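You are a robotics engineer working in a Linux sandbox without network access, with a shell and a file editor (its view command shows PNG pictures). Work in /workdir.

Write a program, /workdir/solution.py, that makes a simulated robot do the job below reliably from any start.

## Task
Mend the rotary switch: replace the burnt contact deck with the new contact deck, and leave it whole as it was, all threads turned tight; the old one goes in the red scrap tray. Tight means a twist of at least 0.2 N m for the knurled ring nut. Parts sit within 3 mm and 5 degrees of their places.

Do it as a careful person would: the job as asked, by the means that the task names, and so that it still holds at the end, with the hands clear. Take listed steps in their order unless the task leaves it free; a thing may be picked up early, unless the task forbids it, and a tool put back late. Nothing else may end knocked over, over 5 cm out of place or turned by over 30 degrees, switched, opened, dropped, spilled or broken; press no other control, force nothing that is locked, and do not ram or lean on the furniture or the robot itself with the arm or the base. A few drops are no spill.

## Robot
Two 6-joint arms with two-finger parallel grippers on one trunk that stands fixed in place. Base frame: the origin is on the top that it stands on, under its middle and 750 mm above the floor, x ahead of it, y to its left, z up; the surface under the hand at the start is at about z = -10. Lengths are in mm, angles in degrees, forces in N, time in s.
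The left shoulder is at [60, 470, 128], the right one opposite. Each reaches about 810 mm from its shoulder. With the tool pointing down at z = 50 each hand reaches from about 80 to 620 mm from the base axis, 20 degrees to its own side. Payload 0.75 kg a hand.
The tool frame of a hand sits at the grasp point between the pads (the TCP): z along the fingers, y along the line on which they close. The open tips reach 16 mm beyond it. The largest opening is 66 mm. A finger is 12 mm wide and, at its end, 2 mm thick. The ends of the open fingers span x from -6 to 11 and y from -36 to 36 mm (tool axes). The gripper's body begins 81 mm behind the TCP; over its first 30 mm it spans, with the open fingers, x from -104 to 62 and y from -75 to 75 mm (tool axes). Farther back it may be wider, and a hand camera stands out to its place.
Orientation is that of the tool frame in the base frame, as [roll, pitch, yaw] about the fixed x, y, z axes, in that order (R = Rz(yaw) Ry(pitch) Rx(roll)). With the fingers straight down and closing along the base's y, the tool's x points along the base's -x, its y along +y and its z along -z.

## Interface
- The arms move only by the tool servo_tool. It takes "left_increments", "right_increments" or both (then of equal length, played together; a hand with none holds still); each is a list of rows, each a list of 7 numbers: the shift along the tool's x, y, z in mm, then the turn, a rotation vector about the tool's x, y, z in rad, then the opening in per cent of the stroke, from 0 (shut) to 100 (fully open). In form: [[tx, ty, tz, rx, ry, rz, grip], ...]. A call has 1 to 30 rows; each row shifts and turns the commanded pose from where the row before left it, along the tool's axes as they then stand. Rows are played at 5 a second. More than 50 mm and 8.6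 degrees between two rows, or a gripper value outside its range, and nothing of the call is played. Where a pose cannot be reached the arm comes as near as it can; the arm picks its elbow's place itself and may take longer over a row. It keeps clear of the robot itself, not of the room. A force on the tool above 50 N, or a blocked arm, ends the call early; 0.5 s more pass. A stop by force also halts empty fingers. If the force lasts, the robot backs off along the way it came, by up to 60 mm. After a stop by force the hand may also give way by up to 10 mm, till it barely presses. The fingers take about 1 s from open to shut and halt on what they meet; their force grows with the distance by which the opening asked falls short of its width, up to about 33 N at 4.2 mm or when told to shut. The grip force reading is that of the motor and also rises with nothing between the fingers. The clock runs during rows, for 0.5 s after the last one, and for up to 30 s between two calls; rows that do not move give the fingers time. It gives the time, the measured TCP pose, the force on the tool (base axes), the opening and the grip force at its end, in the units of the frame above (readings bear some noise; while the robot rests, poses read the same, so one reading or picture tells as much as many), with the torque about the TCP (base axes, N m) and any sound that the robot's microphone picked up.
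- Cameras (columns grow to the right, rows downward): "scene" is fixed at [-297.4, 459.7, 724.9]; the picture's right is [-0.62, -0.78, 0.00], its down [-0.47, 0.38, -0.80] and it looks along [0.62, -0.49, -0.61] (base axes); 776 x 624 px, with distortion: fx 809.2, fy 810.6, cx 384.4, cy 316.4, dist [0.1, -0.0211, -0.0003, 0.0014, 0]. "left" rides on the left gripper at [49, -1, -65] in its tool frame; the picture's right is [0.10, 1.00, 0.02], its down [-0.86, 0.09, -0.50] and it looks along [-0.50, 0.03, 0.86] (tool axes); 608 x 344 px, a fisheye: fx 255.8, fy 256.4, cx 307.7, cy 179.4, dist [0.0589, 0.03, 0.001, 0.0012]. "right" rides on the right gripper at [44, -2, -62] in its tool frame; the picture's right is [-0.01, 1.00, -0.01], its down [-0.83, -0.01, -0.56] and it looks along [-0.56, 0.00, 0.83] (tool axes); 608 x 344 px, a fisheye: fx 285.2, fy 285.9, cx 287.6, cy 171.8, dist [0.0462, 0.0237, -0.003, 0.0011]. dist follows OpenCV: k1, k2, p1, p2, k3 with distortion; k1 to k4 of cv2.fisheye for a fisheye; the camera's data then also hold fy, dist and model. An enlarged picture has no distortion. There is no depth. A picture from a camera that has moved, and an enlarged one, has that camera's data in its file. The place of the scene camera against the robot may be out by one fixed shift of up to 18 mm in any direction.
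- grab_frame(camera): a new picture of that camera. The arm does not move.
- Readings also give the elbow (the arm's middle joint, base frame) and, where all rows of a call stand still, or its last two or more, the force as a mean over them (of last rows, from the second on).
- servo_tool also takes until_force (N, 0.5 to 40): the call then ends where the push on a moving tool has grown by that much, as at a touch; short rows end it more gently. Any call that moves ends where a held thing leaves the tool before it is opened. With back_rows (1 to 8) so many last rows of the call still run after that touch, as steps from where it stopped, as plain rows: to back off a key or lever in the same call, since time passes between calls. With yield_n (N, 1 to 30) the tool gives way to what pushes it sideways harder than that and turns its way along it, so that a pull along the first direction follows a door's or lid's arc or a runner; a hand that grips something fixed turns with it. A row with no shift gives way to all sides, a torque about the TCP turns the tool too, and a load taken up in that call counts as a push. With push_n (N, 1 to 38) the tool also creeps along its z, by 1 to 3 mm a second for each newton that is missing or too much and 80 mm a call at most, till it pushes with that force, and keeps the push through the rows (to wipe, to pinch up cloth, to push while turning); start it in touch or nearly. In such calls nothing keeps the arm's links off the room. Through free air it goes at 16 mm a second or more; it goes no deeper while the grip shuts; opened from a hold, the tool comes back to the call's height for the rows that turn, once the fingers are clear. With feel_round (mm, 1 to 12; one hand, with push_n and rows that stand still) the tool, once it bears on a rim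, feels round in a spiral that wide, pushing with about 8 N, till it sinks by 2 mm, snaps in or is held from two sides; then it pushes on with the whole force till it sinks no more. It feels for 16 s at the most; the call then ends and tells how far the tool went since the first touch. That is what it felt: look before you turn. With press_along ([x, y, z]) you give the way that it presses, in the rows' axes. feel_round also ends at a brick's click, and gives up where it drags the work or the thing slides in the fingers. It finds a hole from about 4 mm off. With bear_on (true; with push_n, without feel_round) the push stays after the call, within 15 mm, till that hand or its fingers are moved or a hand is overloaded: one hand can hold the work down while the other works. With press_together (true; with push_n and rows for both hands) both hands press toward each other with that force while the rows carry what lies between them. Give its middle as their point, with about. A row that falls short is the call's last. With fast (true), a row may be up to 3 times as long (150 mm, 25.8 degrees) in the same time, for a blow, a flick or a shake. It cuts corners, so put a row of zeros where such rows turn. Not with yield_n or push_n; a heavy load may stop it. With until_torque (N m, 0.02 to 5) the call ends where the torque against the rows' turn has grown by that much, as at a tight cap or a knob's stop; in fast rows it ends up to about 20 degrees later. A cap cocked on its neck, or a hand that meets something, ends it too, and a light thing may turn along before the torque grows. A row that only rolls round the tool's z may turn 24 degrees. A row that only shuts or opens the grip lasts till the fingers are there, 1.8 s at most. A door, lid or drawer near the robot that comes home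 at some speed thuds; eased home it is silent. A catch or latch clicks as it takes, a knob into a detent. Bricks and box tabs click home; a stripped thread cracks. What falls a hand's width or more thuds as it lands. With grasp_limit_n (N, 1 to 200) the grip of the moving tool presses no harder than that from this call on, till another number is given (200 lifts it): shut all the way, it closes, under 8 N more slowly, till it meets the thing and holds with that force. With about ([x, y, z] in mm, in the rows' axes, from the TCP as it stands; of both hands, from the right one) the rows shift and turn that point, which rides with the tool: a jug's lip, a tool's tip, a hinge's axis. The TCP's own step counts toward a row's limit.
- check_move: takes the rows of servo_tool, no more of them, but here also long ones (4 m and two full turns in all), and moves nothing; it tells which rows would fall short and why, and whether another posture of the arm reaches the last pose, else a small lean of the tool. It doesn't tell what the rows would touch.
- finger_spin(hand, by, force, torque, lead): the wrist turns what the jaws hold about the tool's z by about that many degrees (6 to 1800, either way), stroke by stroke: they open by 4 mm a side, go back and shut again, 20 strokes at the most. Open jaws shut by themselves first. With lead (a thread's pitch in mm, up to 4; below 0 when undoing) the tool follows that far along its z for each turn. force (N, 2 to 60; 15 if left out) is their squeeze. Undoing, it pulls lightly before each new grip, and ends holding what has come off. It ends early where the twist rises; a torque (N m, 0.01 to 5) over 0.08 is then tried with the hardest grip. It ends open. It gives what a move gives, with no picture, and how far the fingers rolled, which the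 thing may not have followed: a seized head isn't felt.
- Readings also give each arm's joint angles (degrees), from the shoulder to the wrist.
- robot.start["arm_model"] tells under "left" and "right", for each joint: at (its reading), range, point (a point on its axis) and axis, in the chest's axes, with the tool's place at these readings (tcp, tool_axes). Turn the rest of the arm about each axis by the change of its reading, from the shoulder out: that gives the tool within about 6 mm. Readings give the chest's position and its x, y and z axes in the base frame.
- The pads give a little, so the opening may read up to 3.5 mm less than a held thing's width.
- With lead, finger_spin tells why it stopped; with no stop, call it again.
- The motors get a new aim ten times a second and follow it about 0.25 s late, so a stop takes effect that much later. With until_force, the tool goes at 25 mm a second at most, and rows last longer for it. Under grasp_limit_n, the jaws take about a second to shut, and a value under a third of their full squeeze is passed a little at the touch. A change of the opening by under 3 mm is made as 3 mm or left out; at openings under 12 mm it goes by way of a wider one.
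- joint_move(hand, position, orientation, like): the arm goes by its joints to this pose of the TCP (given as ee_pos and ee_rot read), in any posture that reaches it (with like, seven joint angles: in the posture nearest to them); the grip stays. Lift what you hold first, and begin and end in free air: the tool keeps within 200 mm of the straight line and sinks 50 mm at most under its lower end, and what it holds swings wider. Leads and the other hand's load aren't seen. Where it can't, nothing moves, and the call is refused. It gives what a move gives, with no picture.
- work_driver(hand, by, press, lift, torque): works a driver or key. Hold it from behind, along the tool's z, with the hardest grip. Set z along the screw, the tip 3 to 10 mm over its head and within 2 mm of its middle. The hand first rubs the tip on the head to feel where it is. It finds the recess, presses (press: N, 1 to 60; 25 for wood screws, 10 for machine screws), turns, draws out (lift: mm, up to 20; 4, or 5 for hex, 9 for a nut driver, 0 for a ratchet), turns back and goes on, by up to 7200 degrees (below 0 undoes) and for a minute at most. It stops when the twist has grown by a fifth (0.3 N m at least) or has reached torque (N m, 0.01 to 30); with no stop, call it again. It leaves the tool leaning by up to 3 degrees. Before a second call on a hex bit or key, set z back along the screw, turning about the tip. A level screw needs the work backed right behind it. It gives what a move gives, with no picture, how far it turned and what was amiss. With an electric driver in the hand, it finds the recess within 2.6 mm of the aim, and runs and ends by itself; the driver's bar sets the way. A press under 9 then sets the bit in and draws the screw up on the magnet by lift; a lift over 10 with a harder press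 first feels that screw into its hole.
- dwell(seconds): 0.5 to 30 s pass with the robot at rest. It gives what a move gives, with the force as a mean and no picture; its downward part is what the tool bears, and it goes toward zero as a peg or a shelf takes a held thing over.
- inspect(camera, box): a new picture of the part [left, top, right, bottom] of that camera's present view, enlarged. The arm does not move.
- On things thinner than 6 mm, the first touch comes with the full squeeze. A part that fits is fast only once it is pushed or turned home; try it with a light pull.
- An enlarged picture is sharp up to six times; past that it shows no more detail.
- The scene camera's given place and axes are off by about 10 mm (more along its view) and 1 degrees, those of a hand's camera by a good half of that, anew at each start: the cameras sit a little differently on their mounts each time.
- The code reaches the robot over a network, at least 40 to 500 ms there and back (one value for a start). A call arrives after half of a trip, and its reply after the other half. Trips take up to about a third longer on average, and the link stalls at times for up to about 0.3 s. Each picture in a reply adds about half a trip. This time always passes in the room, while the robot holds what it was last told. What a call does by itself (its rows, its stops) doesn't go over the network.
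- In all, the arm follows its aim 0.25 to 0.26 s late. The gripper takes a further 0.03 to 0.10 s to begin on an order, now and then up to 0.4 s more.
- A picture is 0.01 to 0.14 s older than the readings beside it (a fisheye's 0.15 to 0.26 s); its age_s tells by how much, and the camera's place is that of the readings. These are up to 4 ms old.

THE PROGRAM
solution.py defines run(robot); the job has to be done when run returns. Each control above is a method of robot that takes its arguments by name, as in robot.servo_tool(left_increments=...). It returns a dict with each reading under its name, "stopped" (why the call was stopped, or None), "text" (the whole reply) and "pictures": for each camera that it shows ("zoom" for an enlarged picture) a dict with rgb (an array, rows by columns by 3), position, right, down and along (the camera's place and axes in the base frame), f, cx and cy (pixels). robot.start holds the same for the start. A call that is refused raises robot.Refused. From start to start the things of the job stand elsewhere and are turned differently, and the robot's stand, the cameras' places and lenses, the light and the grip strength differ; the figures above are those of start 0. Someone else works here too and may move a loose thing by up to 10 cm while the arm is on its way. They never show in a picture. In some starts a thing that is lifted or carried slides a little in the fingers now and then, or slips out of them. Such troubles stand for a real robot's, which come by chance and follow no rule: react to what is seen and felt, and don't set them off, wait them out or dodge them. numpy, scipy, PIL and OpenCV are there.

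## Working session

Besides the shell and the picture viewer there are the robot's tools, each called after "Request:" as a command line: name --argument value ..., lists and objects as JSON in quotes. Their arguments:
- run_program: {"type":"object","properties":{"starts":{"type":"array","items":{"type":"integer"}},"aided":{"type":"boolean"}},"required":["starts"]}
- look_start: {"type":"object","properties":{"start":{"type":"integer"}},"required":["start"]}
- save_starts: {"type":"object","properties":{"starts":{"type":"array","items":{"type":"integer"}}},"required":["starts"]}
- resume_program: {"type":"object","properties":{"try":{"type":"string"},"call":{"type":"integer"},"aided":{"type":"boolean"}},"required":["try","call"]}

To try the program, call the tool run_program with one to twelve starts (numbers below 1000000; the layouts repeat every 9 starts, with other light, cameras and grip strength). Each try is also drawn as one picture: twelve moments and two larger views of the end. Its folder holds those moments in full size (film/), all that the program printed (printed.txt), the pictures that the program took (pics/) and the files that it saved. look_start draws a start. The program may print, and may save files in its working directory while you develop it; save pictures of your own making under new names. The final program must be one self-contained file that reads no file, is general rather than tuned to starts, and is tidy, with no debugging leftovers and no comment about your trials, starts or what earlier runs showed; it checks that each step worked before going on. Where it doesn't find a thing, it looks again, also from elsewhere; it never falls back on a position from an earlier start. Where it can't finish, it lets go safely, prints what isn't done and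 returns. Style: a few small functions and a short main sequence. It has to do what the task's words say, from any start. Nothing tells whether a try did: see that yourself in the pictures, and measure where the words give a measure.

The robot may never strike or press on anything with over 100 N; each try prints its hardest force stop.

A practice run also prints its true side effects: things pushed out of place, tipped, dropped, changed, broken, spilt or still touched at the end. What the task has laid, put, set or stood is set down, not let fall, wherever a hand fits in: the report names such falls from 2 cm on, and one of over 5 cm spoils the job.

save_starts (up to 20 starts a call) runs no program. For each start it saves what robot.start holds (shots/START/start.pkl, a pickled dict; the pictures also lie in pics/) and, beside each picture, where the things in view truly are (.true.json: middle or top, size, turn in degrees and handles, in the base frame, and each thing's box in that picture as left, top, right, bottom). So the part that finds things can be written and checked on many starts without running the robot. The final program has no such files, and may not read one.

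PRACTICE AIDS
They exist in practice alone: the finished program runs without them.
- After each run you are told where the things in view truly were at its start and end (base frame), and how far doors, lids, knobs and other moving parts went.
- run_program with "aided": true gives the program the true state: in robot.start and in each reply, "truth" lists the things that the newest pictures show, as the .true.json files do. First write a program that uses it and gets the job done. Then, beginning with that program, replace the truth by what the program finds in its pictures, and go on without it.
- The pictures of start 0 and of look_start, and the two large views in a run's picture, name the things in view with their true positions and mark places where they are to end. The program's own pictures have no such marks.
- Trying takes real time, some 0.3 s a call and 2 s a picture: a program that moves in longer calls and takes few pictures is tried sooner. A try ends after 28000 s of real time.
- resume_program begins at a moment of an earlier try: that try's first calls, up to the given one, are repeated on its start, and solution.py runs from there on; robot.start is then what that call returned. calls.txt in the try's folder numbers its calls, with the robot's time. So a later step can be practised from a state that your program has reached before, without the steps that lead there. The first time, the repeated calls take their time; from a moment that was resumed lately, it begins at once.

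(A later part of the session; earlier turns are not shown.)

```bash
cd /workdir && ls . src tools data && wc -l src/*.py && cat src/a_geometry.py src/b_vision.py
```

```text
.:
data
old
pics
runs
shots
solution.py
src
start0
tools

data:
grip
nut1
p013.txt
p014.txt
survey1
tear1
wide

src:
__pycache__
a_geometry.py
b_vision.py
c_parts.py
d_arm.py
dev0.py
dev1.py
models0.py

tools:
ba.py
load.py
mont.py
plot.py
truth.py
   63 src/a_geometry.py
  194 src/b_vision.py
   85 src/c_parts.py
  167 src/d_arm.py
   76 src/dev0.py
   67 src/dev1.py
   62 src/models0.py
  714 total
import cv2
import numpy as np
from scipy.spatial.transform import Rotation

norm = np.linalg.norm


class Trouble(Exception):
    """A step could not be done."""


class Setback(Trouble):
    """A step went wrong in a way that calls for looking again and another try."""


def log(*words): print(*words)  # DEV


# ---------------------------------------------------------------- poses

def pose(position=(0, 0, 0), turn=(0, 0, 0)):
    """4x4 pose from a position and a rotation matrix or a rotation vector in degrees."""
    T = np.eye(4)
    T[:3, 3] = position
    T[:3, :3] = turn if np.ndim(turn) == 2 else cv2.Rodrigues(np.radians(turn))[0]
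    return T


def shift(x=0.0, y=0.0, z=0.0):
    return pose((x, y, z))


def spin(degrees):
    return pose(turn=(0, 0, degrees))


def inv(T):
    return pose(-T[:3, :3].T @ T[:3, 3], T[:3, :3].T)


def twist(T):
    """Pose as [x, y, z, rx, ry, rz] in mm and degrees."""
    return np.r_[T[:3, 3], Rotation.from_matrix(T[:3, :3]).as_rotvec(degrees=True)]


def untwist(v):
    return pose(v[:3], v[3:])


def apply(T, points):
    return np.asarray(points, float) @ T[:3, :3].T + T[:3, 3]


def yaw_of(T):
    return np.degrees(np.arctan2(T[1, 0], T[0, 0]))


def tilt_of(T):
    return np.degrees(np.arccos(np.clip(T[2, 2], -1, 1)))


def wrap(degrees, period=360):
    return (degrees + period / 2) % period - period / 2
from a_geometry import *


# ---------------------------------------------------------------- pictures and shape fitting

class Picture:
    """A picture with its camera's lens and its place as the robot reads it."""

    def __init__(self, data):
        self.rgb = np.ascontiguousarray(data["rgb"], np.uint8)
        self.focal = np.array([data["f"], data.get("fy", data["f"])], float)
        self.centre = np.array([data["cx"], data["cy"]], float)
        self.lens, self.dist = data.get("model"), data.get("dist")
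        axes = np.array([data["right"], data["down"], data["along"]]).T
        self.place = pose(data["position"], Rotation.from_matrix(axes).as_matrix())
        self.size = np.array(self.rgb.shape[1::-1])
        self.soft = cv2.GaussianBlur(self.rgb.astype(np.float32), (0, 0), 0.8)
        self.backdrop = np.median(self.rgb[:self.size[1] // 2:4, ::4].reshape(-1, 3), axis=0)

    def bend(self, r):
        k = self.dist
        if self.lens == "fisheye":
            t = np.arctan(r)
            return t * (1 + k[0] * t ** 2 + k[1] * t ** 4 + k[2] * t ** 6 + k[3] * t ** 8)
        return r if k is None else r * (1 + k[0] * np.minimum(r, 1.2) ** 2 + k[1] * np.minimum(r, 1.2) ** 4)

    def project(self, points):
        """Pixels of points given in the camera's frame."""
        flat = points[..., :2] / np.maximum(points[..., 2:], 2.0)
        r = norm(flat, axis=-1, keepdims=True) + 1e-9
        return flat * self.bend(r) / r * self.focal + self.centre

    def ray(self, pixels):
        """Unit directions, in the camera's frame, through pixels."""
        flat = (np.asarray(pixels, float) - self.centre) / self.focal
        r = norm(flat, axis=-1, keepdims=True) + 1e-9
        grid = np.tan(np.linspace(0, 1.45, 2000))
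        rays = np.concatenate([flat * np.interp(r, self.bend(grid), grid) / r, np.ones_like(r)], axis=-1)
        return rays / norm(rays, axis=-1, keepdims=True)

    def sample(self, pixels):
        x, y = np.moveaxis(pixels.astype(np.float32), -1, 0)
        return cv2.remap(self.soft, x.copy(), y.copy(), cv2.INTER_LINEAR, borderMode=cv2.BORDER_REPLICATE)


class Shape:
    """Convex solids (lower ring, upper ring, colour), listed from the bottom up; NaN is a colour that can't be told."""

    def __init__(self, solids):
        corners, edges, self.faces, colours = [], [], [], []
        for lower, upper, colour in solids:
            n, first, top = len(upper), len(corners), len(self.faces)
            flat = np.allclose(lower, upper)
            corners += [*upper, *lower]
            self.faces.append(np.arange(first, first + n))
            if not flat:
                self.faces.append(np.arange(first + n, first + 2 * n)[::-1])
            for i in range(n):
                a, b, side = first + i, first + (i + 1) % n, top + 2 + i
                edges.append((a, b, top, top if flat else side, 0))
                if not flat:
                    self.faces.append(np.array([a, a + n, b + n, b]))
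                    edges += [(a + n, b + n, top + 1, side, 0), (a, a + n, side, top + 2 + (i - 1) % n, n > 12)]
            colours += [colour] * (len(self.faces) - top)
        self.corners, self.edges = np.array(corners, float), np.array(edges)
        spread = self.corners[[[f[0], f[len(f) // 3], f[2 * len(f) // 3]] for f in self.faces]]
        normals = np.cross(spread[:, 1] - spread[:, 0], spread[:, 2] - spread[:, 0])
        self.normals, self.anchors = normals / (norm(normals, axis=1, keepdims=True) + 1e-12), spread[:, 0]
        self.colours = np.array(colours, float) * (0.68 + 0.32 * np.abs(self.normals[:, 2:]))
        self.middle = (self.corners.min(axis=0) + self.corners.max(axis=0)) / 2

    def facing(self, T):
        eye = np.linalg.inv(T)[:3, 3]
        return ((eye - self.anchors) * self.normals).sum(axis=1) > 0


def draw(picture, scene, zoom=1.0):
    """Paint (shape, pose) pairs in order: a face number per pixel, each face's colour, each shape's first number."""
    numbers = np.zeros(np.round(picture.size[::-1] * zoom).astype(int), np.int32)
    palette, firsts = [picture.backdrop[None]], [1]
    for shape, T in scene:
        pixels = (picture.project(apply(T, shape.corners)) + 0.5) * zoom - 0.5
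        pixels = np.round(np.clip(pixels, -2e4, 2e4) * 16).astype(np.int32)
        for face in np.flatnonzero(shape.facing(T)):
            cv2.fillConvexPoly(numbers, pixels[shape.faces[face]], int(firsts[-1] + face), shift=4)
        palette.append(shape.colours)
        firsts.append(firsts[-1] + len(shape.faces))
    return numbers, np.concatenate(palette).astype(np.float32), firsts


def visible_edges(picture, shape, T, below=(), above=(), spacing=4.0):
    """Points on the edges that should show: their edge, place along it, pixel, normal and colour step."""
    numbers, palette, firsts = draw(picture, [*below, (shape, T), *above])
    first, end = firsts[len(below):len(below) + 2]
    front = shape.facing(T)
    sides = front[shape.edges[:, 2]].astype(int) + front[shape.edges[:, 3]]
    edges = shape.edges[(sides == 1) | ((sides == 2) & (shape.edges[:, 4] == 0))]
    corners = picture.project(apply(T, shape.corners))
    run = corners[edges[:, 1]] - corners[edges[:, 0]]
    marks = np.floor(np.cumsum(np.minimum(norm(run, axis=1), 600) / spacing)).astype(int)
    counts = np.diff(marks, prepend=0)
    owner = np.repeat(np.arange(len(edges)), counts)
    along = ((np.arange(len(owner)) - (marks - counts)[owner] + 0.5) / counts[owner])[:, None]
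    edges, run = edges[owner], run[owner]
    pixels = picture.project(apply(T, edge_points(shape, edges, along)))
    normals = run[:, ::-1] * (1, -1) / (norm(run, axis=1, keepdims=True) + 1e-9)

    def look_up(image, where):
        x, y = np.clip(np.round(where), 0, picture.size - 1).astype(int).T
        return image[y, x]

    ahead, behind = look_up(numbers, pixels + 2 * normals), look_up(numbers, pixels - 2 * normals)
    step = palette[ahead] - palette[behind]
    own = ((edges[:, 2:4] + first == ahead[:, None]) | (edges[:, 2:4] + first == behind[:, None])).any(axis=1)
    covered = look_up(cv2.dilate((numbers >= end).astype(np.uint8), np.ones((11, 11))), pixels) > 0
    inside = ((pixels > 4) & (pixels < picture.size - 5)).all(axis=1)
    keep = own & inside & ~covered & (ahead != behind) & ~(norm(step, axis=1) < 22)
    return edges[keep], along[keep], pixels[keep], normals[keep], step[keep]


def edge_points(shape, edges, along):
    return shape.corners[edges[:, 0]] * (1 - along) + shape.corners[edges[:, 1]] * along


def seek_steps(picture, pixels, normals, steps, reach):
    """How far along each normal the expected colour step lies, and how clearly (0 to 1) it shows."""
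    offsets = np.arange(-reach - 2, reach + 3.0)
    line = pixels[:, None] + offsets[:, None] * normals[:, None]
    tangent = (normals[:, ::-1] * (1, -1))[:, None]
    profile = sum(picture.sample(line + k * tangent) for k in (-1.3, 0, 1.3)) / 3
    slope = profile[:, 2:] - profile[:, :-2]
    size = norm(steps, axis=1)
    match = (slope * steps[:, None]).sum(axis=2) / size[:, None]
    match *= np.abs(match) / (norm(slope, axis=2) + 1e-6)
    match, size = np.where(np.isnan(match), norm(slope, axis=2), match), np.nan_to_num(size, nan=120)
    left, mid, right = match[:, :-2], match[:, 1:-1], match[:, 2:]
    clear = np.clip(mid / (0.2 * size[:, None] + 6), 0, 1.5) * ((mid >= left) & (mid > right) & (mid > 5))
    best = np.argmax(clear * np.exp(-0.7 * (offsets[2:-2] / reach) ** 2), axis=1)
    left, mid, right, clear = (a[np.arange(len(best)), best] for a in (left, mid, right, clear))
    fine = np.clip(0.5 * (left - right) / np.minimum(left - 2 * mid + right, -1e-6), -0.5, 0.5)
    return offsets[2:-2][best] + fine, np.minimum(clear, 1)


def fit(picture, shape, T, doubt=(20, 20, 20, 10, 10, 10), below=(), above=(), reaches=(12, 7, 4, 3)):
    """Refine the pose T of a shape (camera frame, doubt in mm and degrees); also gives the share of edges found."""
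    start, total, share = T, np.zeros(6), 0.0
    stiffness = np.diag(1 / np.square(doubt))
    for reach in reaches:
        edges, along, pixels, normals, steps = visible_edges(picture, shape, T, below, above)
        if len(edges) < 20:
            return T, 0.0
        offset, clear = seek_steps(picture, pixels, normals, steps, reach)
        points = edge_points(shape, edges, along)

        def misfit(v):
            return ((picture.project(apply(start @ untwist(v), points)) - pixels) * normals).sum(axis=1) - offset

        slopes = np.array([misfit(total + 0.01 * axis) - misfit(total) for axis in np.eye(6)]).T / 0.01
        for width in np.geomspace(reach, max(reach / 5, 0.6), 6):
            error = misfit(total)
            weighted = slopes.T * (0.3 * clear / (1 + (error / width) ** 2) ** 2 / max(width, 1) ** 2)
            total -= np.linalg.solve(weighted @ slopes + stiffness, weighted @ error + stiffness @ total)
        T = start @ untwist(total)
        share = np.mean((np.abs(misfit(total)) < 1.3) & (clear > 0.3))
    return T, share


def slide(picture, shape, T, reach, above=()):
    """Slide the drawn shape over the picture, up to reach mm, to where it matches best; gives the pose and the match."""
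    middle = apply(T, shape.middle)
    span = np.ptp(picture.project(apply(T, shape.corners)), axis=0).max()
    zoom = 1 / np.clip(np.round(span / 60), 1, 6)
    numbers, palette, firsts = draw(picture, [(shape, T), *above], zoom)
    mask = cv2.dilate(((numbers > 0) & (numbers < firsts[1])).astype(np.uint8), np.ones((7, 7))) & (numbers < firsts[1])
    x, y, w, h = cv2.boundingRect(mask)
    if mask.sum() < 60:
        return T, -1.0
    pad = int(reach / norm(middle) * picture.focal[0] * zoom * 1.2) + 1
    small = cv2.resize(picture.soft, numbers.shape[::-1], interpolation=cv2.INTER_AREA)
    small = cv2.copyMakeBorder(small, pad, pad, pad, pad, cv2.BORDER_CONSTANT, value=picture.backdrop.tolist())
    area = small[y:y + h + 2 * pad, x:x + w + 2 * pad] - picture.backdrop.astype(np.float32)
    mask = mask[y:y + h, x:x + w].astype(np.float32)
    palette = np.where(np.isnan(palette), 0.7 * palette[0], palette)
    pattern = cv2.GaussianBlur(palette[numbers[y:y + h, x:x + w]], (0, 0), 0.8)
    pattern = (pattern - pattern[mask > 0].mean(axis=0)) * mask[..., None]

    def sums(image, kernel):
        return cv2.matchTemplate(np.ascontiguousarray(image), kernel, cv2.TM_CCORR)

    spread = sums((area ** 2).sum(axis=2), mask) - sum(sums(area[..., c], mask) ** 2 for c in range(3)) / mask.sum()
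    match = sums(area, pattern) / np.sqrt(np.maximum(spread, 0) + 100 * mask.sum()) / norm(pattern)
    _, best, _, where = cv2.minMaxLoc(match)
    target = picture.ray(picture.project(middle) + (np.array(where) - pad) / zoom) * norm(middle)
    return pose(target - middle) @ T, best
```

```bash
cd /workdir && cat src/c_parts.py src/d_arm.py
```

```text
from b_vision import *


# ---------------------------------------------------------------- the parts, in mm for a 54 mm scale plate
# A part's origin is under its middle; y runs the way the knob points, and the guide pins stand at -y.

GREY, BLACK, BEIGE, YELLOW, LABEL = (150, 152, 160), (25, 25, 27), (200, 195, 160), (225, 190, 30), (235, 220, 100)
RED, WHITE, COPPER, SLATE, STEEL = (190, 45, 45), (225, 225, 225), (215, 135, 85), (85, 80, 70), (170, 170, 175)
BROWN, SOOT, OCHRE, MIRROR = (80, 58, 44), (42, 42, 44), (130, 100, 20), (np.nan,) * 3
PINS = ((-15.87, -15.87), (15.87, -15.87))


def rect(x0, x1, y0, y1):
    x0, x1 = sorted((x0, x1))
    return np.array([(x0, y0), (x1, y0), (x1, y1), (x0, y1)], float)


def block(x, y):
    return rect(-x, x, -y, y)


def disc(radius, middle=(0, 0), n=32):
    angles = np.arange(n) * 2 * np.pi / n
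    return np.c_[np.cos(angles), np.sin(angles)] * radius * (1 + (np.pi / n) ** 2 / 3) + middle


def mirrored(*half):
    return np.r_[half, np.array(half)[::-1] * (-1, 1)]


def prism(outline, z0, z1, colour, top=None):
    level = np.ones(len(outline))
    return np.c_[outline, z0 * level], np.c_[outline if top is None else top, z1 * level], colour


def paint(outline, z, colour):
    return prism(outline, z, z, colour)


def body_solids():
    return [prism(block(60.67, 46.69), 0, 5.91, GREY), paint(rect(-32.72, 32.72, -43.95, -26.84), 7.62, LABEL),
            prism(block(37.31, 23.36), 8.2, 9.82, BLACK), prism(block(22.3, 22.3), 9.82, 19.04, BLACK),
            prism(block(22.28, 22.28), 19.04, 48.63, BEIGE)]


def burnt_solids():
    return [prism(block(22.28, 22.28), 0, 14.8, BROWN), paint(rect(-20.5, 20.5, -11.6, 15.2), 15, SOOT),
            paint(disc(6.22), 15, (10, 10, 10)), *(paint(disc(2.45, pin, 16), 14.8, BLACK) for pin in PINS)]


def deck_solids():
    solids = [prism(block(22.28, 22.28), 0, 14.4, BEIGE),
              paint(mirrored((19.03, -11.6), (20.53, -10.1), (20.53, 13.7), (19.03, 15.2)), 15, SLATE),
              paint(disc(9.43), 15, WHITE), paint(disc(6.22), 15, SLATE)]
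    for k in (-1, 1):
        solids += [paint(rect(k * 9.81, k * 20.55, y, y + 5), 15, COPPER) for y in (-9.39, 7.15)]
        solids.append(paint(rect(k * 10.18, k * 13.46, -8.57, 11.24), 15, WHITE))
    return solids + [paint(disc(2.45, pin, 16), 14.4, SLATE) for pin in PINS]


def plate_solids():
    return [prism(block(27, 27), 0, 7.89, YELLOW), paint(disc(6.22), 7.89, OCHRE),
            *(paint(disc(2.41, pin, 16), 7.89, OCHRE) for pin in PINS)]


def nut_solids():
    return [prism(disc(13.6), 1.2, 9.6, MIRROR), paint(disc(13.1), 10.2, STEEL), paint(disc(6.5), 10.2, MIRROR)]


def knob_solids():
    return [prism(disc(10.14), 0, 12.5, RED),
            prism(mirrored((3.6, -21.3), (6.22, -18.64), (6.22, 13.29), (1.67, 22.97)), 12.5, 25.96, RED),
            paint(rect(-1.11, 1.11, -2.97, 21.68), 26.65, WHITE)]


def finger_shape(width, z0=-45.0, z1=16.0):
    """Both fingers between two depths, in the tool's frame."""
    tip = np.array([(-2.6, -0.08), (7.6, -0.08), (7.6, 1.28), (-2.6, 1.28)])
    flare = (np.array([(-17.5, 4.13), (21.3, 4.13), (15.5, 20.1), (-17.5, 20.1)]) - tip) / 41
    near, far = (tip + flare * (16 - z) + (0, width / 2) for z in (z0, z1))
    return Shape([prism((near * (1, k))[::k], z0, z1, (30, 30, 32), (far * (1, k))[::k]) for k in (1, -1)])


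def placed(solids, scale, z=0.0):
    return [((lower + (0, 0, z)) * scale, (upper + (0, 0, z)) * scale, colour) for lower, upper, colour in solids]
from c_parts import *


# ---------------------------------------------------------------- one arm

DOWN = pose(turn=(0, 180, 0))
MOVING_JOINTS = [0, 1, 3, 4, 5, 6]
DRAG = np.array([0.15, 1.0, 0.6, 0.3, 0.35, 0.1])  # degrees by which friction holds a joint back
STRETCH = 595.0  # farthest that the wrist is sent from the shoulder


def hanging(position, yaw=0.0, lean=0.0):
    """The tool with its fingers down, leant about the line on which they close."""
    return shift(*position) @ spin(yaw) @ DOWN @ pose(turn=(0, lean, 0))


class Arm:
    """An arm, with what is known of its friction and of how its readings and its camera's mount are off."""

    def __init__(self, robot, side):
        self.robot, self.side = robot, side
        model, chest = robot.start["arm_model"][side], np.array(robot.start["chest position"])
        self.zero = np.array(model["at"])[MOVING_JOINTS]
        self.pivots = np.array(model["point"])[MOVING_JOINTS] + chest
        self.axes = np.array(model["axis"])[MOVING_JOINTS]
        self.rest = pose(model["tcp"] + chest, Rotation.from_matrix(np.transpose(model["tool_axes"])).as_matrix())
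        self.shoulder, self.wrist = self.pivots[1], apply(inv(self.rest), self.pivots[4])
        self.sign = np.sign(self.shoulder[1])
        self.note(robot.start)
        self.command, self.opening, self.load = self.reading, 100.0, None
        self.lens = Picture(robot.start["pictures"][side])
        self.mount = inv(self.reading) @ self.lens.place
        self.skew, self.offset = np.eye(3), np.zeros(3)
        self.lead = np.c_[np.zeros(6), DRAG]
        self.lead_doubt = np.tile(np.diag([0.25, 0.04]), (6, 1, 1))

    def note(self, reply):
        def value(name):
            return np.array(reply[f"{self.side}_{name}"], float)

        self.reading = pose(value("ee_pos"), Rotation.from_euler("xyz", value("ee_rot"), degrees=True).as_matrix())
        self.joints, self.width = value("joint angles")[MOVING_JOINTS], float(value("grip_width"))
        self.force, self.torque = value("force"), value("wrist_torque")
        return reply

    @property
    def tool(self):
        """Where the tool truly is."""
        return pose(self.reading[:3, 3] + self.offset, self.skew @ self.reading[:3, :3])

    @property
    def camera(self):
        return self.tool @ self.mount

    def anchor(self, camera):
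        """Take in that the camera was seen to stand at this pose."""
        tool = camera @ inv(self.mount)
        self.offset, self.skew = tool[:3, 3] - self.reading[:3, 3], tool[:3, :3] @ self.reading[:3, :3].T

    def as_read(self, T):
        return pose(T[:3, 3] - self.offset, self.skew.T @ T[:3, :3])

    def forward(self, joints):
        T = np.eye(4)
        for pivot, axis, angle in zip(self.pivots, self.axes, joints - self.zero):
            T = T @ pose(pivot, axis * angle) @ pose(-pivot)
        return T @ self.rest

    def jacobian(self):
        """The tool's twist for one degree of each joint."""
        back = inv(self.forward(self.joints))
        return np.array([twist(back @ self.forward(self.joints + 0.01 * j)) for j in np.eye(6)]).T / 0.01

    def bearing(self, T):
        x, y, _ = T[:3, 3] - self.shoulder
        return np.degrees(np.arctan2(y, x))

    def roll_at(self, T):
        """The turn of the last joint, anticlockwise from above, with the tool at T."""
        return wrap(yaw_of(T @ DOWN) - self.bearing(T))

    def overreach(self, T):
        """The level vector by which T lies too far from the shoulder."""
        x, y, z = apply(self.as_read(T), self.wrist) - self.shoulder
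        return np.array([x, y, 0]) * max(0, 1 - np.sqrt(STRETCH ** 2 - z ** 2) / np.hypot(x, y))

    def line(self, start, goal, stride):
        """Poses up to the goal, at most stride mm apart, turning the way that the last joint allows."""
        turn = self.roll_at(goal) + self.bearing(goal) - self.roll_at(start) - self.bearing(start)
        way, lean = goal[:3, 3] - start[:3, 3], twist(inv(spin(turn) @ start) @ goal)[3:]
        count = int(max(norm(way) / stride, (abs(turn) + norm(lean)) / 8)) + 1
        return [pose(start[:3, 3] + k * way, (spin(k * turn) @ start @ pose(turn=k * lean))[:3, :3])
                for k in np.arange(1, count + 1) / count]

    def play(self, poses):
        """Command these poses, one row each."""
        for first in range(0, len(poses), 30):
            rows = []
            for T in poses[first:first + 30]:
                step = twist(inv(self.command) @ T)
                rows.append([*step[:3].tolist(), *np.radians(step[3:]).tolist(), self.opening])
                self.command = T
                self.lead_doubt += np.diag([0.25, 0.02]) * norm(step[:3]) / 300
            stopped = self.note(self.robot.servo_tool(**{f"{self.side}_increments": rows}))["stopped"]
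            if stopped:
                self.command = self.reading
                self.lead_doubt += np.diag([1.0, 0.0])
                raise Setback(stopped)

    def go(self, T, stride=25.0):
        """A long move through free air."""
        self.play(self.line(self.command, self.as_read(pose(-self.overreach(T)) @ T), stride))

    def glide(self, T, stride=8.0, free=True):
        """A short straight move, each joint led by its sag and friction; what a free move misses corrects these."""
        goal, J, before = self.as_read(pose(-self.overreach(T)) @ T), self.jacobian(), self.reading
        turns = np.linalg.solve(J, twist(inv(before) @ goal))
        ways = np.c_[np.ones(6), np.sign(turns) * (np.abs(turns) > 0.2 * DRAG)]
        lead = untwist(J @ (self.lead * ways).sum(axis=1))
        self.play(self.line(self.command, before @ lead, 25) + self.line(before @ lead, goal @ lead, stride))
        miss = np.linalg.solve(self.jacobian(), twist(inv(self.reading) @ goal))
        telling = free & ((np.abs(turns - miss) > 0.1 * DRAG) | (np.abs(miss) > 0.3 * DRAG))
        spread = (self.lead_doubt * ways[:, None]).sum(axis=2)
        gain = spread * (telling / ((spread * ways).sum(axis=1) + 0.02))[:, None]
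        self.lead += gain * miss[:, None]
        self.lead_doubt -= gain[:, :, None] * spread[:, None]
        log('    glide', turns, 'miss', twist(inv(self.reading) @ goal), miss, 'lead', self.lead.T.ravel())

    def reach(self, T, within=1.0):
        """Glide to T, and again while the tool is farther off than within mm."""
        for _ in range(5):
            if norm(twist(inv(self.tool) @ T) * (1, 1, 0.7, 0.6, 0.6, 0.6)) < within:
                return
            self.glide(T)

    def roll(self, degrees, stride=23.0):
        """Turn the last joint alone, anticlockwise from above."""
        count = int(abs(degrees) / stride) + 1
        self.play([self.command @ spin(-degrees * (i + 1) / count) for i in range(count)])

    def open_to(self, mm):
        self.opening = float(np.clip(mm / 0.66, 0, 100))
        self.play([self.command])

    def look(self, wide=False):
        """A picture from the hand at rest: the whole view, or its middle enlarged."""
        self.note(self.robot.dwell(seconds=0.5))
        if wide:
            return Picture(self.robot.grab_frame(camera=self.side)["pictures"][self.side])
        middle, height = int(self.lens.project(apply(inv(self.mount), (0, 0, 30)))[0]), int(self.lens.size[1])
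        box = [middle - height // 2, 0, middle + height // 2, int(0.75 * height)]
        return Picture(self.robot.inspect(camera=self.side, box=box)["pictures"]["zoom"])

    def calibrate(self):
        """Find where the camera sits on the hand from how it sees the fingers."""
        picture = self.look()
        tips, knuckles = finger_shape(self.width, -14), finger_shape(self.width, -45, -14)
        fits = []
        for depth in (-15, -10, -5, 0, 5, 10, 15):
            T = shift(z=depth) @ inv(self.mount)
            T, _ = slide(picture, tips, T, 15, [(knuckles, T)])
            for reaches in ((16, 10), (6, 4, 3)):
                T, share = fit(picture, tips, T, (10, 10, 10, 0.003, 0.003, 0.003), above=[(knuckles, T)], reaches=reaches)
            fits.append((share, depth, T))
        share, _, T = max(fits)
        log('mount', share, (inv(T) - self.mount)[:3, 3])
        self.mount = inv(T)
```

```bash
cd /workdir && cat src/dev1.py solution.py; cat tools/load.py tools/truth.py tools/mont.py; sed -n 1,200p tools/ba.py
```

```text
from d_arm import *
import pickle, os
np.set_printoptions(precision=2,suppress=True,linewidth=250)
class Log:
    def __init__(s,r): s.r=r; s.start=r.start; s.Refused=r.Refused; s.n=0; s.loud=True
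    def __getattr__(s,name):
        if name.startswith('__'): raise AttributeError(name)
        def call(**k):
            r=getattr(s.r,name)(**k); s.n+=1
            if s.loud and 'time' in r and name!='dwell':
                a='right' if 'right_increments' in k or k.get('hand')=='right' else 'left'
                extra=[l for l in r['text'].split('\n') if not l.startswith(('left_','right_','left joints','right joints','chest','time'))]
                print(f"  #{s.n} {a[0]} t{r['time']}",r[a+'_ee_pos'],r[a+'_ee_rot'],'F',r[a+'_force'],'M',r[a+'_wrist_torque'],'w',r[a+'_grip_width'],*extra)
            return r
        return call
SEAT=dict(burnt=48.63,deck=48.63,plate=63.6,nut=71.5,knob=82.82)
SOL=dict(burnt=burnt_solids,deck=deck_solids,plate=plate_solids,nut=nut_solids,knob=knob_solids)
def stack(names,s): return Shape(placed(body_solids(),s)+sum([placed(SOL[n](),s,SEAT[n]) for n in names],[]))
def sight(a,sh,S,rough=False,above=(),tag=None):
    pic=a.look(); T=inv(a.camera)@S; ab=[*above,(finger_shape(a.width),inv(a.mount))]
    if rough: T,m=slide(pic,sh,T,30,ab)
    T,q=fit(pic,sh,T,above=ab,reaches=(20,12,7,4,3) if rough else (10,6,4,3))
    if tag: pickle.dump(dict(pic=pic,T=T,mount=a.mount,w=a.width,reading=a.reading),open(tag+'.pkl','wb'))
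    return T,q
def save(name,a,**k):
    d={x:v for x,v in a.__dict__.items() if x!='robot'}
    pickle.dump((d,k),open(name+'.state','wb')); print('SAVED',name,a.robot.n)
def restore(robot,path,side='left'):
    d,k=pickle.load(open(path,'rb')); a=Arm.__new__(Arm); a.robot=robot; a.side=side; a.__dict__.update(d); a.note(robot.start)
    if 'wide' in d and 'lead' not in d:
        a.lens=a.wide; a.opening=float(a.grip); a.load=None; a.shoulder, a.wrist = a.pivots[1], apply(inv(a.rest), a.pivots[4]); a.sign=1
        a.lead=np.c_[np.zeros(6),DRAG]; a.lead_doubt=np.tile(np.diag([.25,.04]),(6,1,1))
    return a,k
HOLD=dict(burnt=19,deck=19,plate=17.5,nut=18,knob=30.5)
class Dev:
    def __init__(d,robot,a,S,s): d.robot,d.a,d.S,d.s=robot,a,S,s
    def at(d,z,yaw=90,x=0,y=0): return d.S@hanging([x,y,z],yaw)
    def see(d,names,rough=False,**k):
        a,S=d.a,d.S
        T,q=sight(a,stack(names,d.s),S,rough,**k); old=a.tool; a.anchor(S@inv(T)); print('see',round(q,2),twist(inv(old)@a.tool),'tool',(inv(S)@a.tool)[:3,3],(inv(S)@a.tool)[:2,2]*57.3)
    def save(d,n,**k): save(n,d.a,S=d.S,s=d.s,**k)
    def shape(d,n): return Shape(placed(SOL[n](),d.s))
    def travel(d,T):
        a=d.a; a.glide(shift(z=140-a.tool[2,3])@a.tool,15); a.go(shift(z=140-T[2,3])@T); a.glide(T,15)
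    def pick(d,n,P,yaw):
        a=d.a; G=hanging([0,0,HOLD[n]],yaw)@shift(x=-2); a.open_to(66 if n not in('knob','nut') else 42); d.travel(shift(z=30)@P@G)
        pic=a.look(); ab=[(finger_shape(a.width),inv(a.mount))]; T,m=slide(pic,d.shape(n),inv(a.camera)@P,25,ab); T,q=fit(pic,d.shape(n),T,(10,10,5,.7,.7,10 if n!='nut' else .01),above=ab)
        print('found',n,m,q,twist(inv(P)@a.camera@T)); P=a.camera@T
        a.reach(shift(z=12)@P@G,1.5); a.reach(P@G); a.open_to(0); d.grip=inv(a.tool)@P; print('grip',twist(d.grip@G))
        a.glide(shift(z=25)@a.tool); d.G=G; d.held(n)
    def held(d,n,names=None,tag=None):
        a=d.a; pic=a.look(); M=inv(a.mount); sh=d.shape(n); top=apply(d.grip,sh.corners)[:,2].min()
        ab=[(finger_shape(a.width,-45,top),M)]; T,q=fit(pic,sh,M@d.grip,(3,3,3,1,1,2 if n!='nut' else .01),above=ab,reaches=(10,6,4,3))
        d.grip=a.mount@T; print('held',n,round(q,2),twist(d.grip@d.G),'on switch',twist(inv(d.S)@a.tool@d.grip))
        if names is not None:
            U,q=fit(pic,stack(names,d.s),inv(a.camera)@d.S,(3,3,3,.2,.2,.5),above=[(sh,T),(finger_shape(a.width),M)],reaches=(6,4,3)); print('     direct',round(q,2),twist(inv(U)@T))
        if tag: pickle.dump(dict(pic=pic,T=inv(a.camera)@d.S,mount=a.mount,w=a.width,grip=d.grip,reading=a.reading),open(tag+'.pkl','wb'))
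    def over(d,z,x=0,y=0): 
        return d.S@shift(x,y,z*d.s)@inv(d.grip)
    def part(d): return twist(inv(d.S)@d.a.tool@d.grip)
    def lower(d,z1,step=2,push=5):
        a=d.a; J=a.jacobian(); w=np.sign(np.linalg.solve(J,[0,0,1,0,0,0]))*[0,1,1,0,1,0]
        T=a.reading@untwist(J@(a.lead[:,0]+a.lead[:,1]*w)); a.play(a.line(a.command,T,4))
        while d.part()[2]>z1:
            a.play([shift(z=-step)@a.command]); print('   lower',d.part(),a.force)
            if a.force[2]>6+push: return False
        return True
import sys; sys.path.insert(0,'/workdir/src')
from dev1 import *
def run(robot):
    robot=Log(robot); a,k=restore(robot,'/workdir/runs/014_start1/tight.state'); S,s=k['S'],k['s']; d=Dev(robot,a,S,s)
    a.glide(d.at(96,90)); a.reach(d.at(91,90)); a.roll(45); a.open_to(0)
    for j in range(22):
        a.roll(-4 if j>3 else -1); print('   turn',twist(inv(a.reading)@a.command)[5].round(2),a.torque[2],a.width)
    a.open_to(40); a.glide(d.at(125,90)); al=['burnt','plate','nut']; a.glide(d.at(112,90)); d.see(al,tag='k0')
    d.pick('knob',pose([216,228,-6],[0,0,-91]),90)
    d.travel(d.over(112)); a.reach(d.over(102)); d.held('knob',al,'k1'); d.save('knob',grip=d.grip,G=d.G)
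    for x,y in [(0,0),(1.2,0),(-1.2,0),(0,1.2),(0,-1.2),(2.2,0),(0,2.2),(0,0)]:
        a.glide(d.over(104,x,y),free=False); a.reach(d.over(97.5,x,y),.8); print('TRY',x,y,d.part()); d.lower(80); d.held('knob',al)
    for i in range(6): a.play([shift(z=-1.2)@a.command]); print('push',d.part(),a.force)
    d.held('knob',al,'k2'); a.open_to(40); a.glide(d.at(140)); d.see(al+['knob'],tag='k3')
import json, numpy as np
from PIL import Image
def load(path):
    p=json.load(open(path.replace('.png','.json')))
    p={k:(np.array(v) if isinstance(v,list) else v) for k,v in p.items()}
    p['rgb']=np.array(Image.open(path).convert('RGB')); return p
import json,glob,numpy as np
def truth(i):
    o={}
    for f in glob.glob(f'/workdir/shots/{i}/pics/*.true.json'):
        j=json.load(open(f))
        for t in (j if isinstance(j,list) else j['things']): o[t['name']]=t
    return o
if __name__=='__main__':
    import sys
    for i in sys.argv[1:]:
        o=truth(i); print(i,*[f"{k.split()[-1][:5]} {np.round(o[k]['centre'][:2]).astype(int).tolist()} {o[k]['yaw']:.0f}" for k in ('scale plate','new contact deck','red scrap tray','switch leaflet') if k in o], o.get('scale plate',{}).get('size',[0])[0],o.get('switch leaflet',{}).get('size'),o.get('red scrap tray',{}).get('size'),len(o))
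import sys
from PIL import Image, ImageDraw
# mont.py out cols maxw files...
out, cols, w = sys.argv[1], int(sys.argv[2]), int(sys.argv[3])
fs = sys.argv[4:]
ims = []
for f in fs:
    im = Image.open(f).convert('RGB')
    im = im.resize((w, int(im.height * w / im.width)), Image.LANCZOS) if im.width != w else im
    ImageDraw.Draw(im).text((3, 3), '/'.join(f.split('/')[-3::2]), fill=(255, 0, 255))
    ims.append(im)
rows = [ims[i:i + cols] for i in range(0, len(ims), cols)]
H = sum(max(i.height for i in r) for r in rows)
W = Image.new('RGB', (w * cols, H))
y = 0
for r in rows:
    for k, im in enumerate(r):
        W.paste(im, (k * w, y))
    y += max(i.height for i in r)
W.save(out)
import sys; sys.path[:0]=['/workdir/src','/workdir/tools']
from b_vision import *
from load import load
from scipy.optimize import least_squares
np.set_printoptions(precision=2,suppress=True,linewidth=200)
def overlay(pic,items,k=1):
    im=cv2.resize(pic.rgb,None,fx=k,fy=k,interpolation=cv2.INTER_CUBIC)
    for i,(sh,T) in enumerate(items):
        e,al,px,n,st=visible_edges(pic,sh,T,items[:i],items[i+1:])
        if not len(e): continue
        o,c=seek_steps(pic,px,n,st,3)
        for p,oo,cc in zip(px,o,c):
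            cv2.circle(im,tuple(np.round(((p+.5)*k-.5)*16).astype(int).tolist()),14,(0,255,0) if abs(oo)<1.3 and cc>.3 else (255,0,255),-1,shift=4)
    return im
def sheet(ims,cols,path,w=None):
    if w: ims=[cv2.resize(i,(w,int(i.shape[0]*w/i.shape[1])),interpolation=cv2.INTER_AREA) for i in ims]
    H=max(i.shape[0] for i in ims); W=max(i.shape[1] for i in ims)
    out=np.zeros((H*((len(ims)+cols-1)//cols),W*cols,3),np.uint8)
    for k,i in enumerate(ims): out[k//cols*H:k//cols*H+i.shape[0],k%cols*W:k%cols*W+i.shape[1]]=i
    cv2.imwrite(path,out[...,::-1])
def bundle(views,P,free,reaches=(6,4,3,3),sig=1.0):
    """views: dicts pic,T,make(P)->Shape, above, below"""
    P0=dict(P)
    for reach in reaches:
        makes={v['make'] for v in views}
        base={m:m(P) for m in makes}
        dV={m:np.array([(m({**P,n:P[n]+.01}).corners-base[m].corners)/.01 for n in free]) for m in makes}
        A=[];b=[];W=[]
        for i,v in enumerate(views):
            sh=base[v['make']]; pic=v['pic']; T=v['T']
            e,al,px,n,st=visible_edges(pic,sh,T,v.get('below',()),v.get('above',()),2.5)
            o,c=seek_steps(pic,px,n,st,reach); X=edge_points(sh,e,al)
            Jm=np.zeros((len(e),len(free)+6*len(views)),np.float32)
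            f=lambda T,X:((pic.project(apply(T,X))-px)*n).sum(1)
            for k in range(len(free)):
                d=dV[v['make']][k]; Jm[:,k]=f(T,X+.01*(d[e[:,0]]*(1-al)+d[e[:,1]]*al))/.01
            for k in range(6): Jm[:,len(free)+6*i+k]=f(T@untwist(np.eye(6)[k]*.01),X)/.01
            A.append(Jm);b.append(o);W.append(c)
        A=np.concatenate(A).astype(float);b=np.concatenate(b);W=np.concatenate(W); x=np.zeros(A.shape[1])
        pr=np.r_[np.full(len(free),1/sig**2),np.full(6*len(views),1e-3)]; x0=np.r_[[P0[n]-P[n] for n in free],np.zeros(6*len(views))]
        for width in np.geomspace(reach,max(.7,reach/4),6):
            w=W/(1+((A@x-b)/width)**2)**2
            H=(A.T*w)@A+np.diag(pr); x=np.linalg.solve(H,(A.T*w)@b+pr*x0)
        for k,n in enumerate(free): P[n]+=x[k]
        for i,v in enumerate(views): v['T']=v['T']@untwist(x[len(free)+6*i:][:6])
        r=(A@x-b)[W>.3]; print('reach',reach,'n',len(b),'inl',np.mean(np.abs(r)<1.3).round(2),'med',np.median(np.abs(r)).round(3))
    print({n:round(float(P[n]),2) for n in free})
    return P
```

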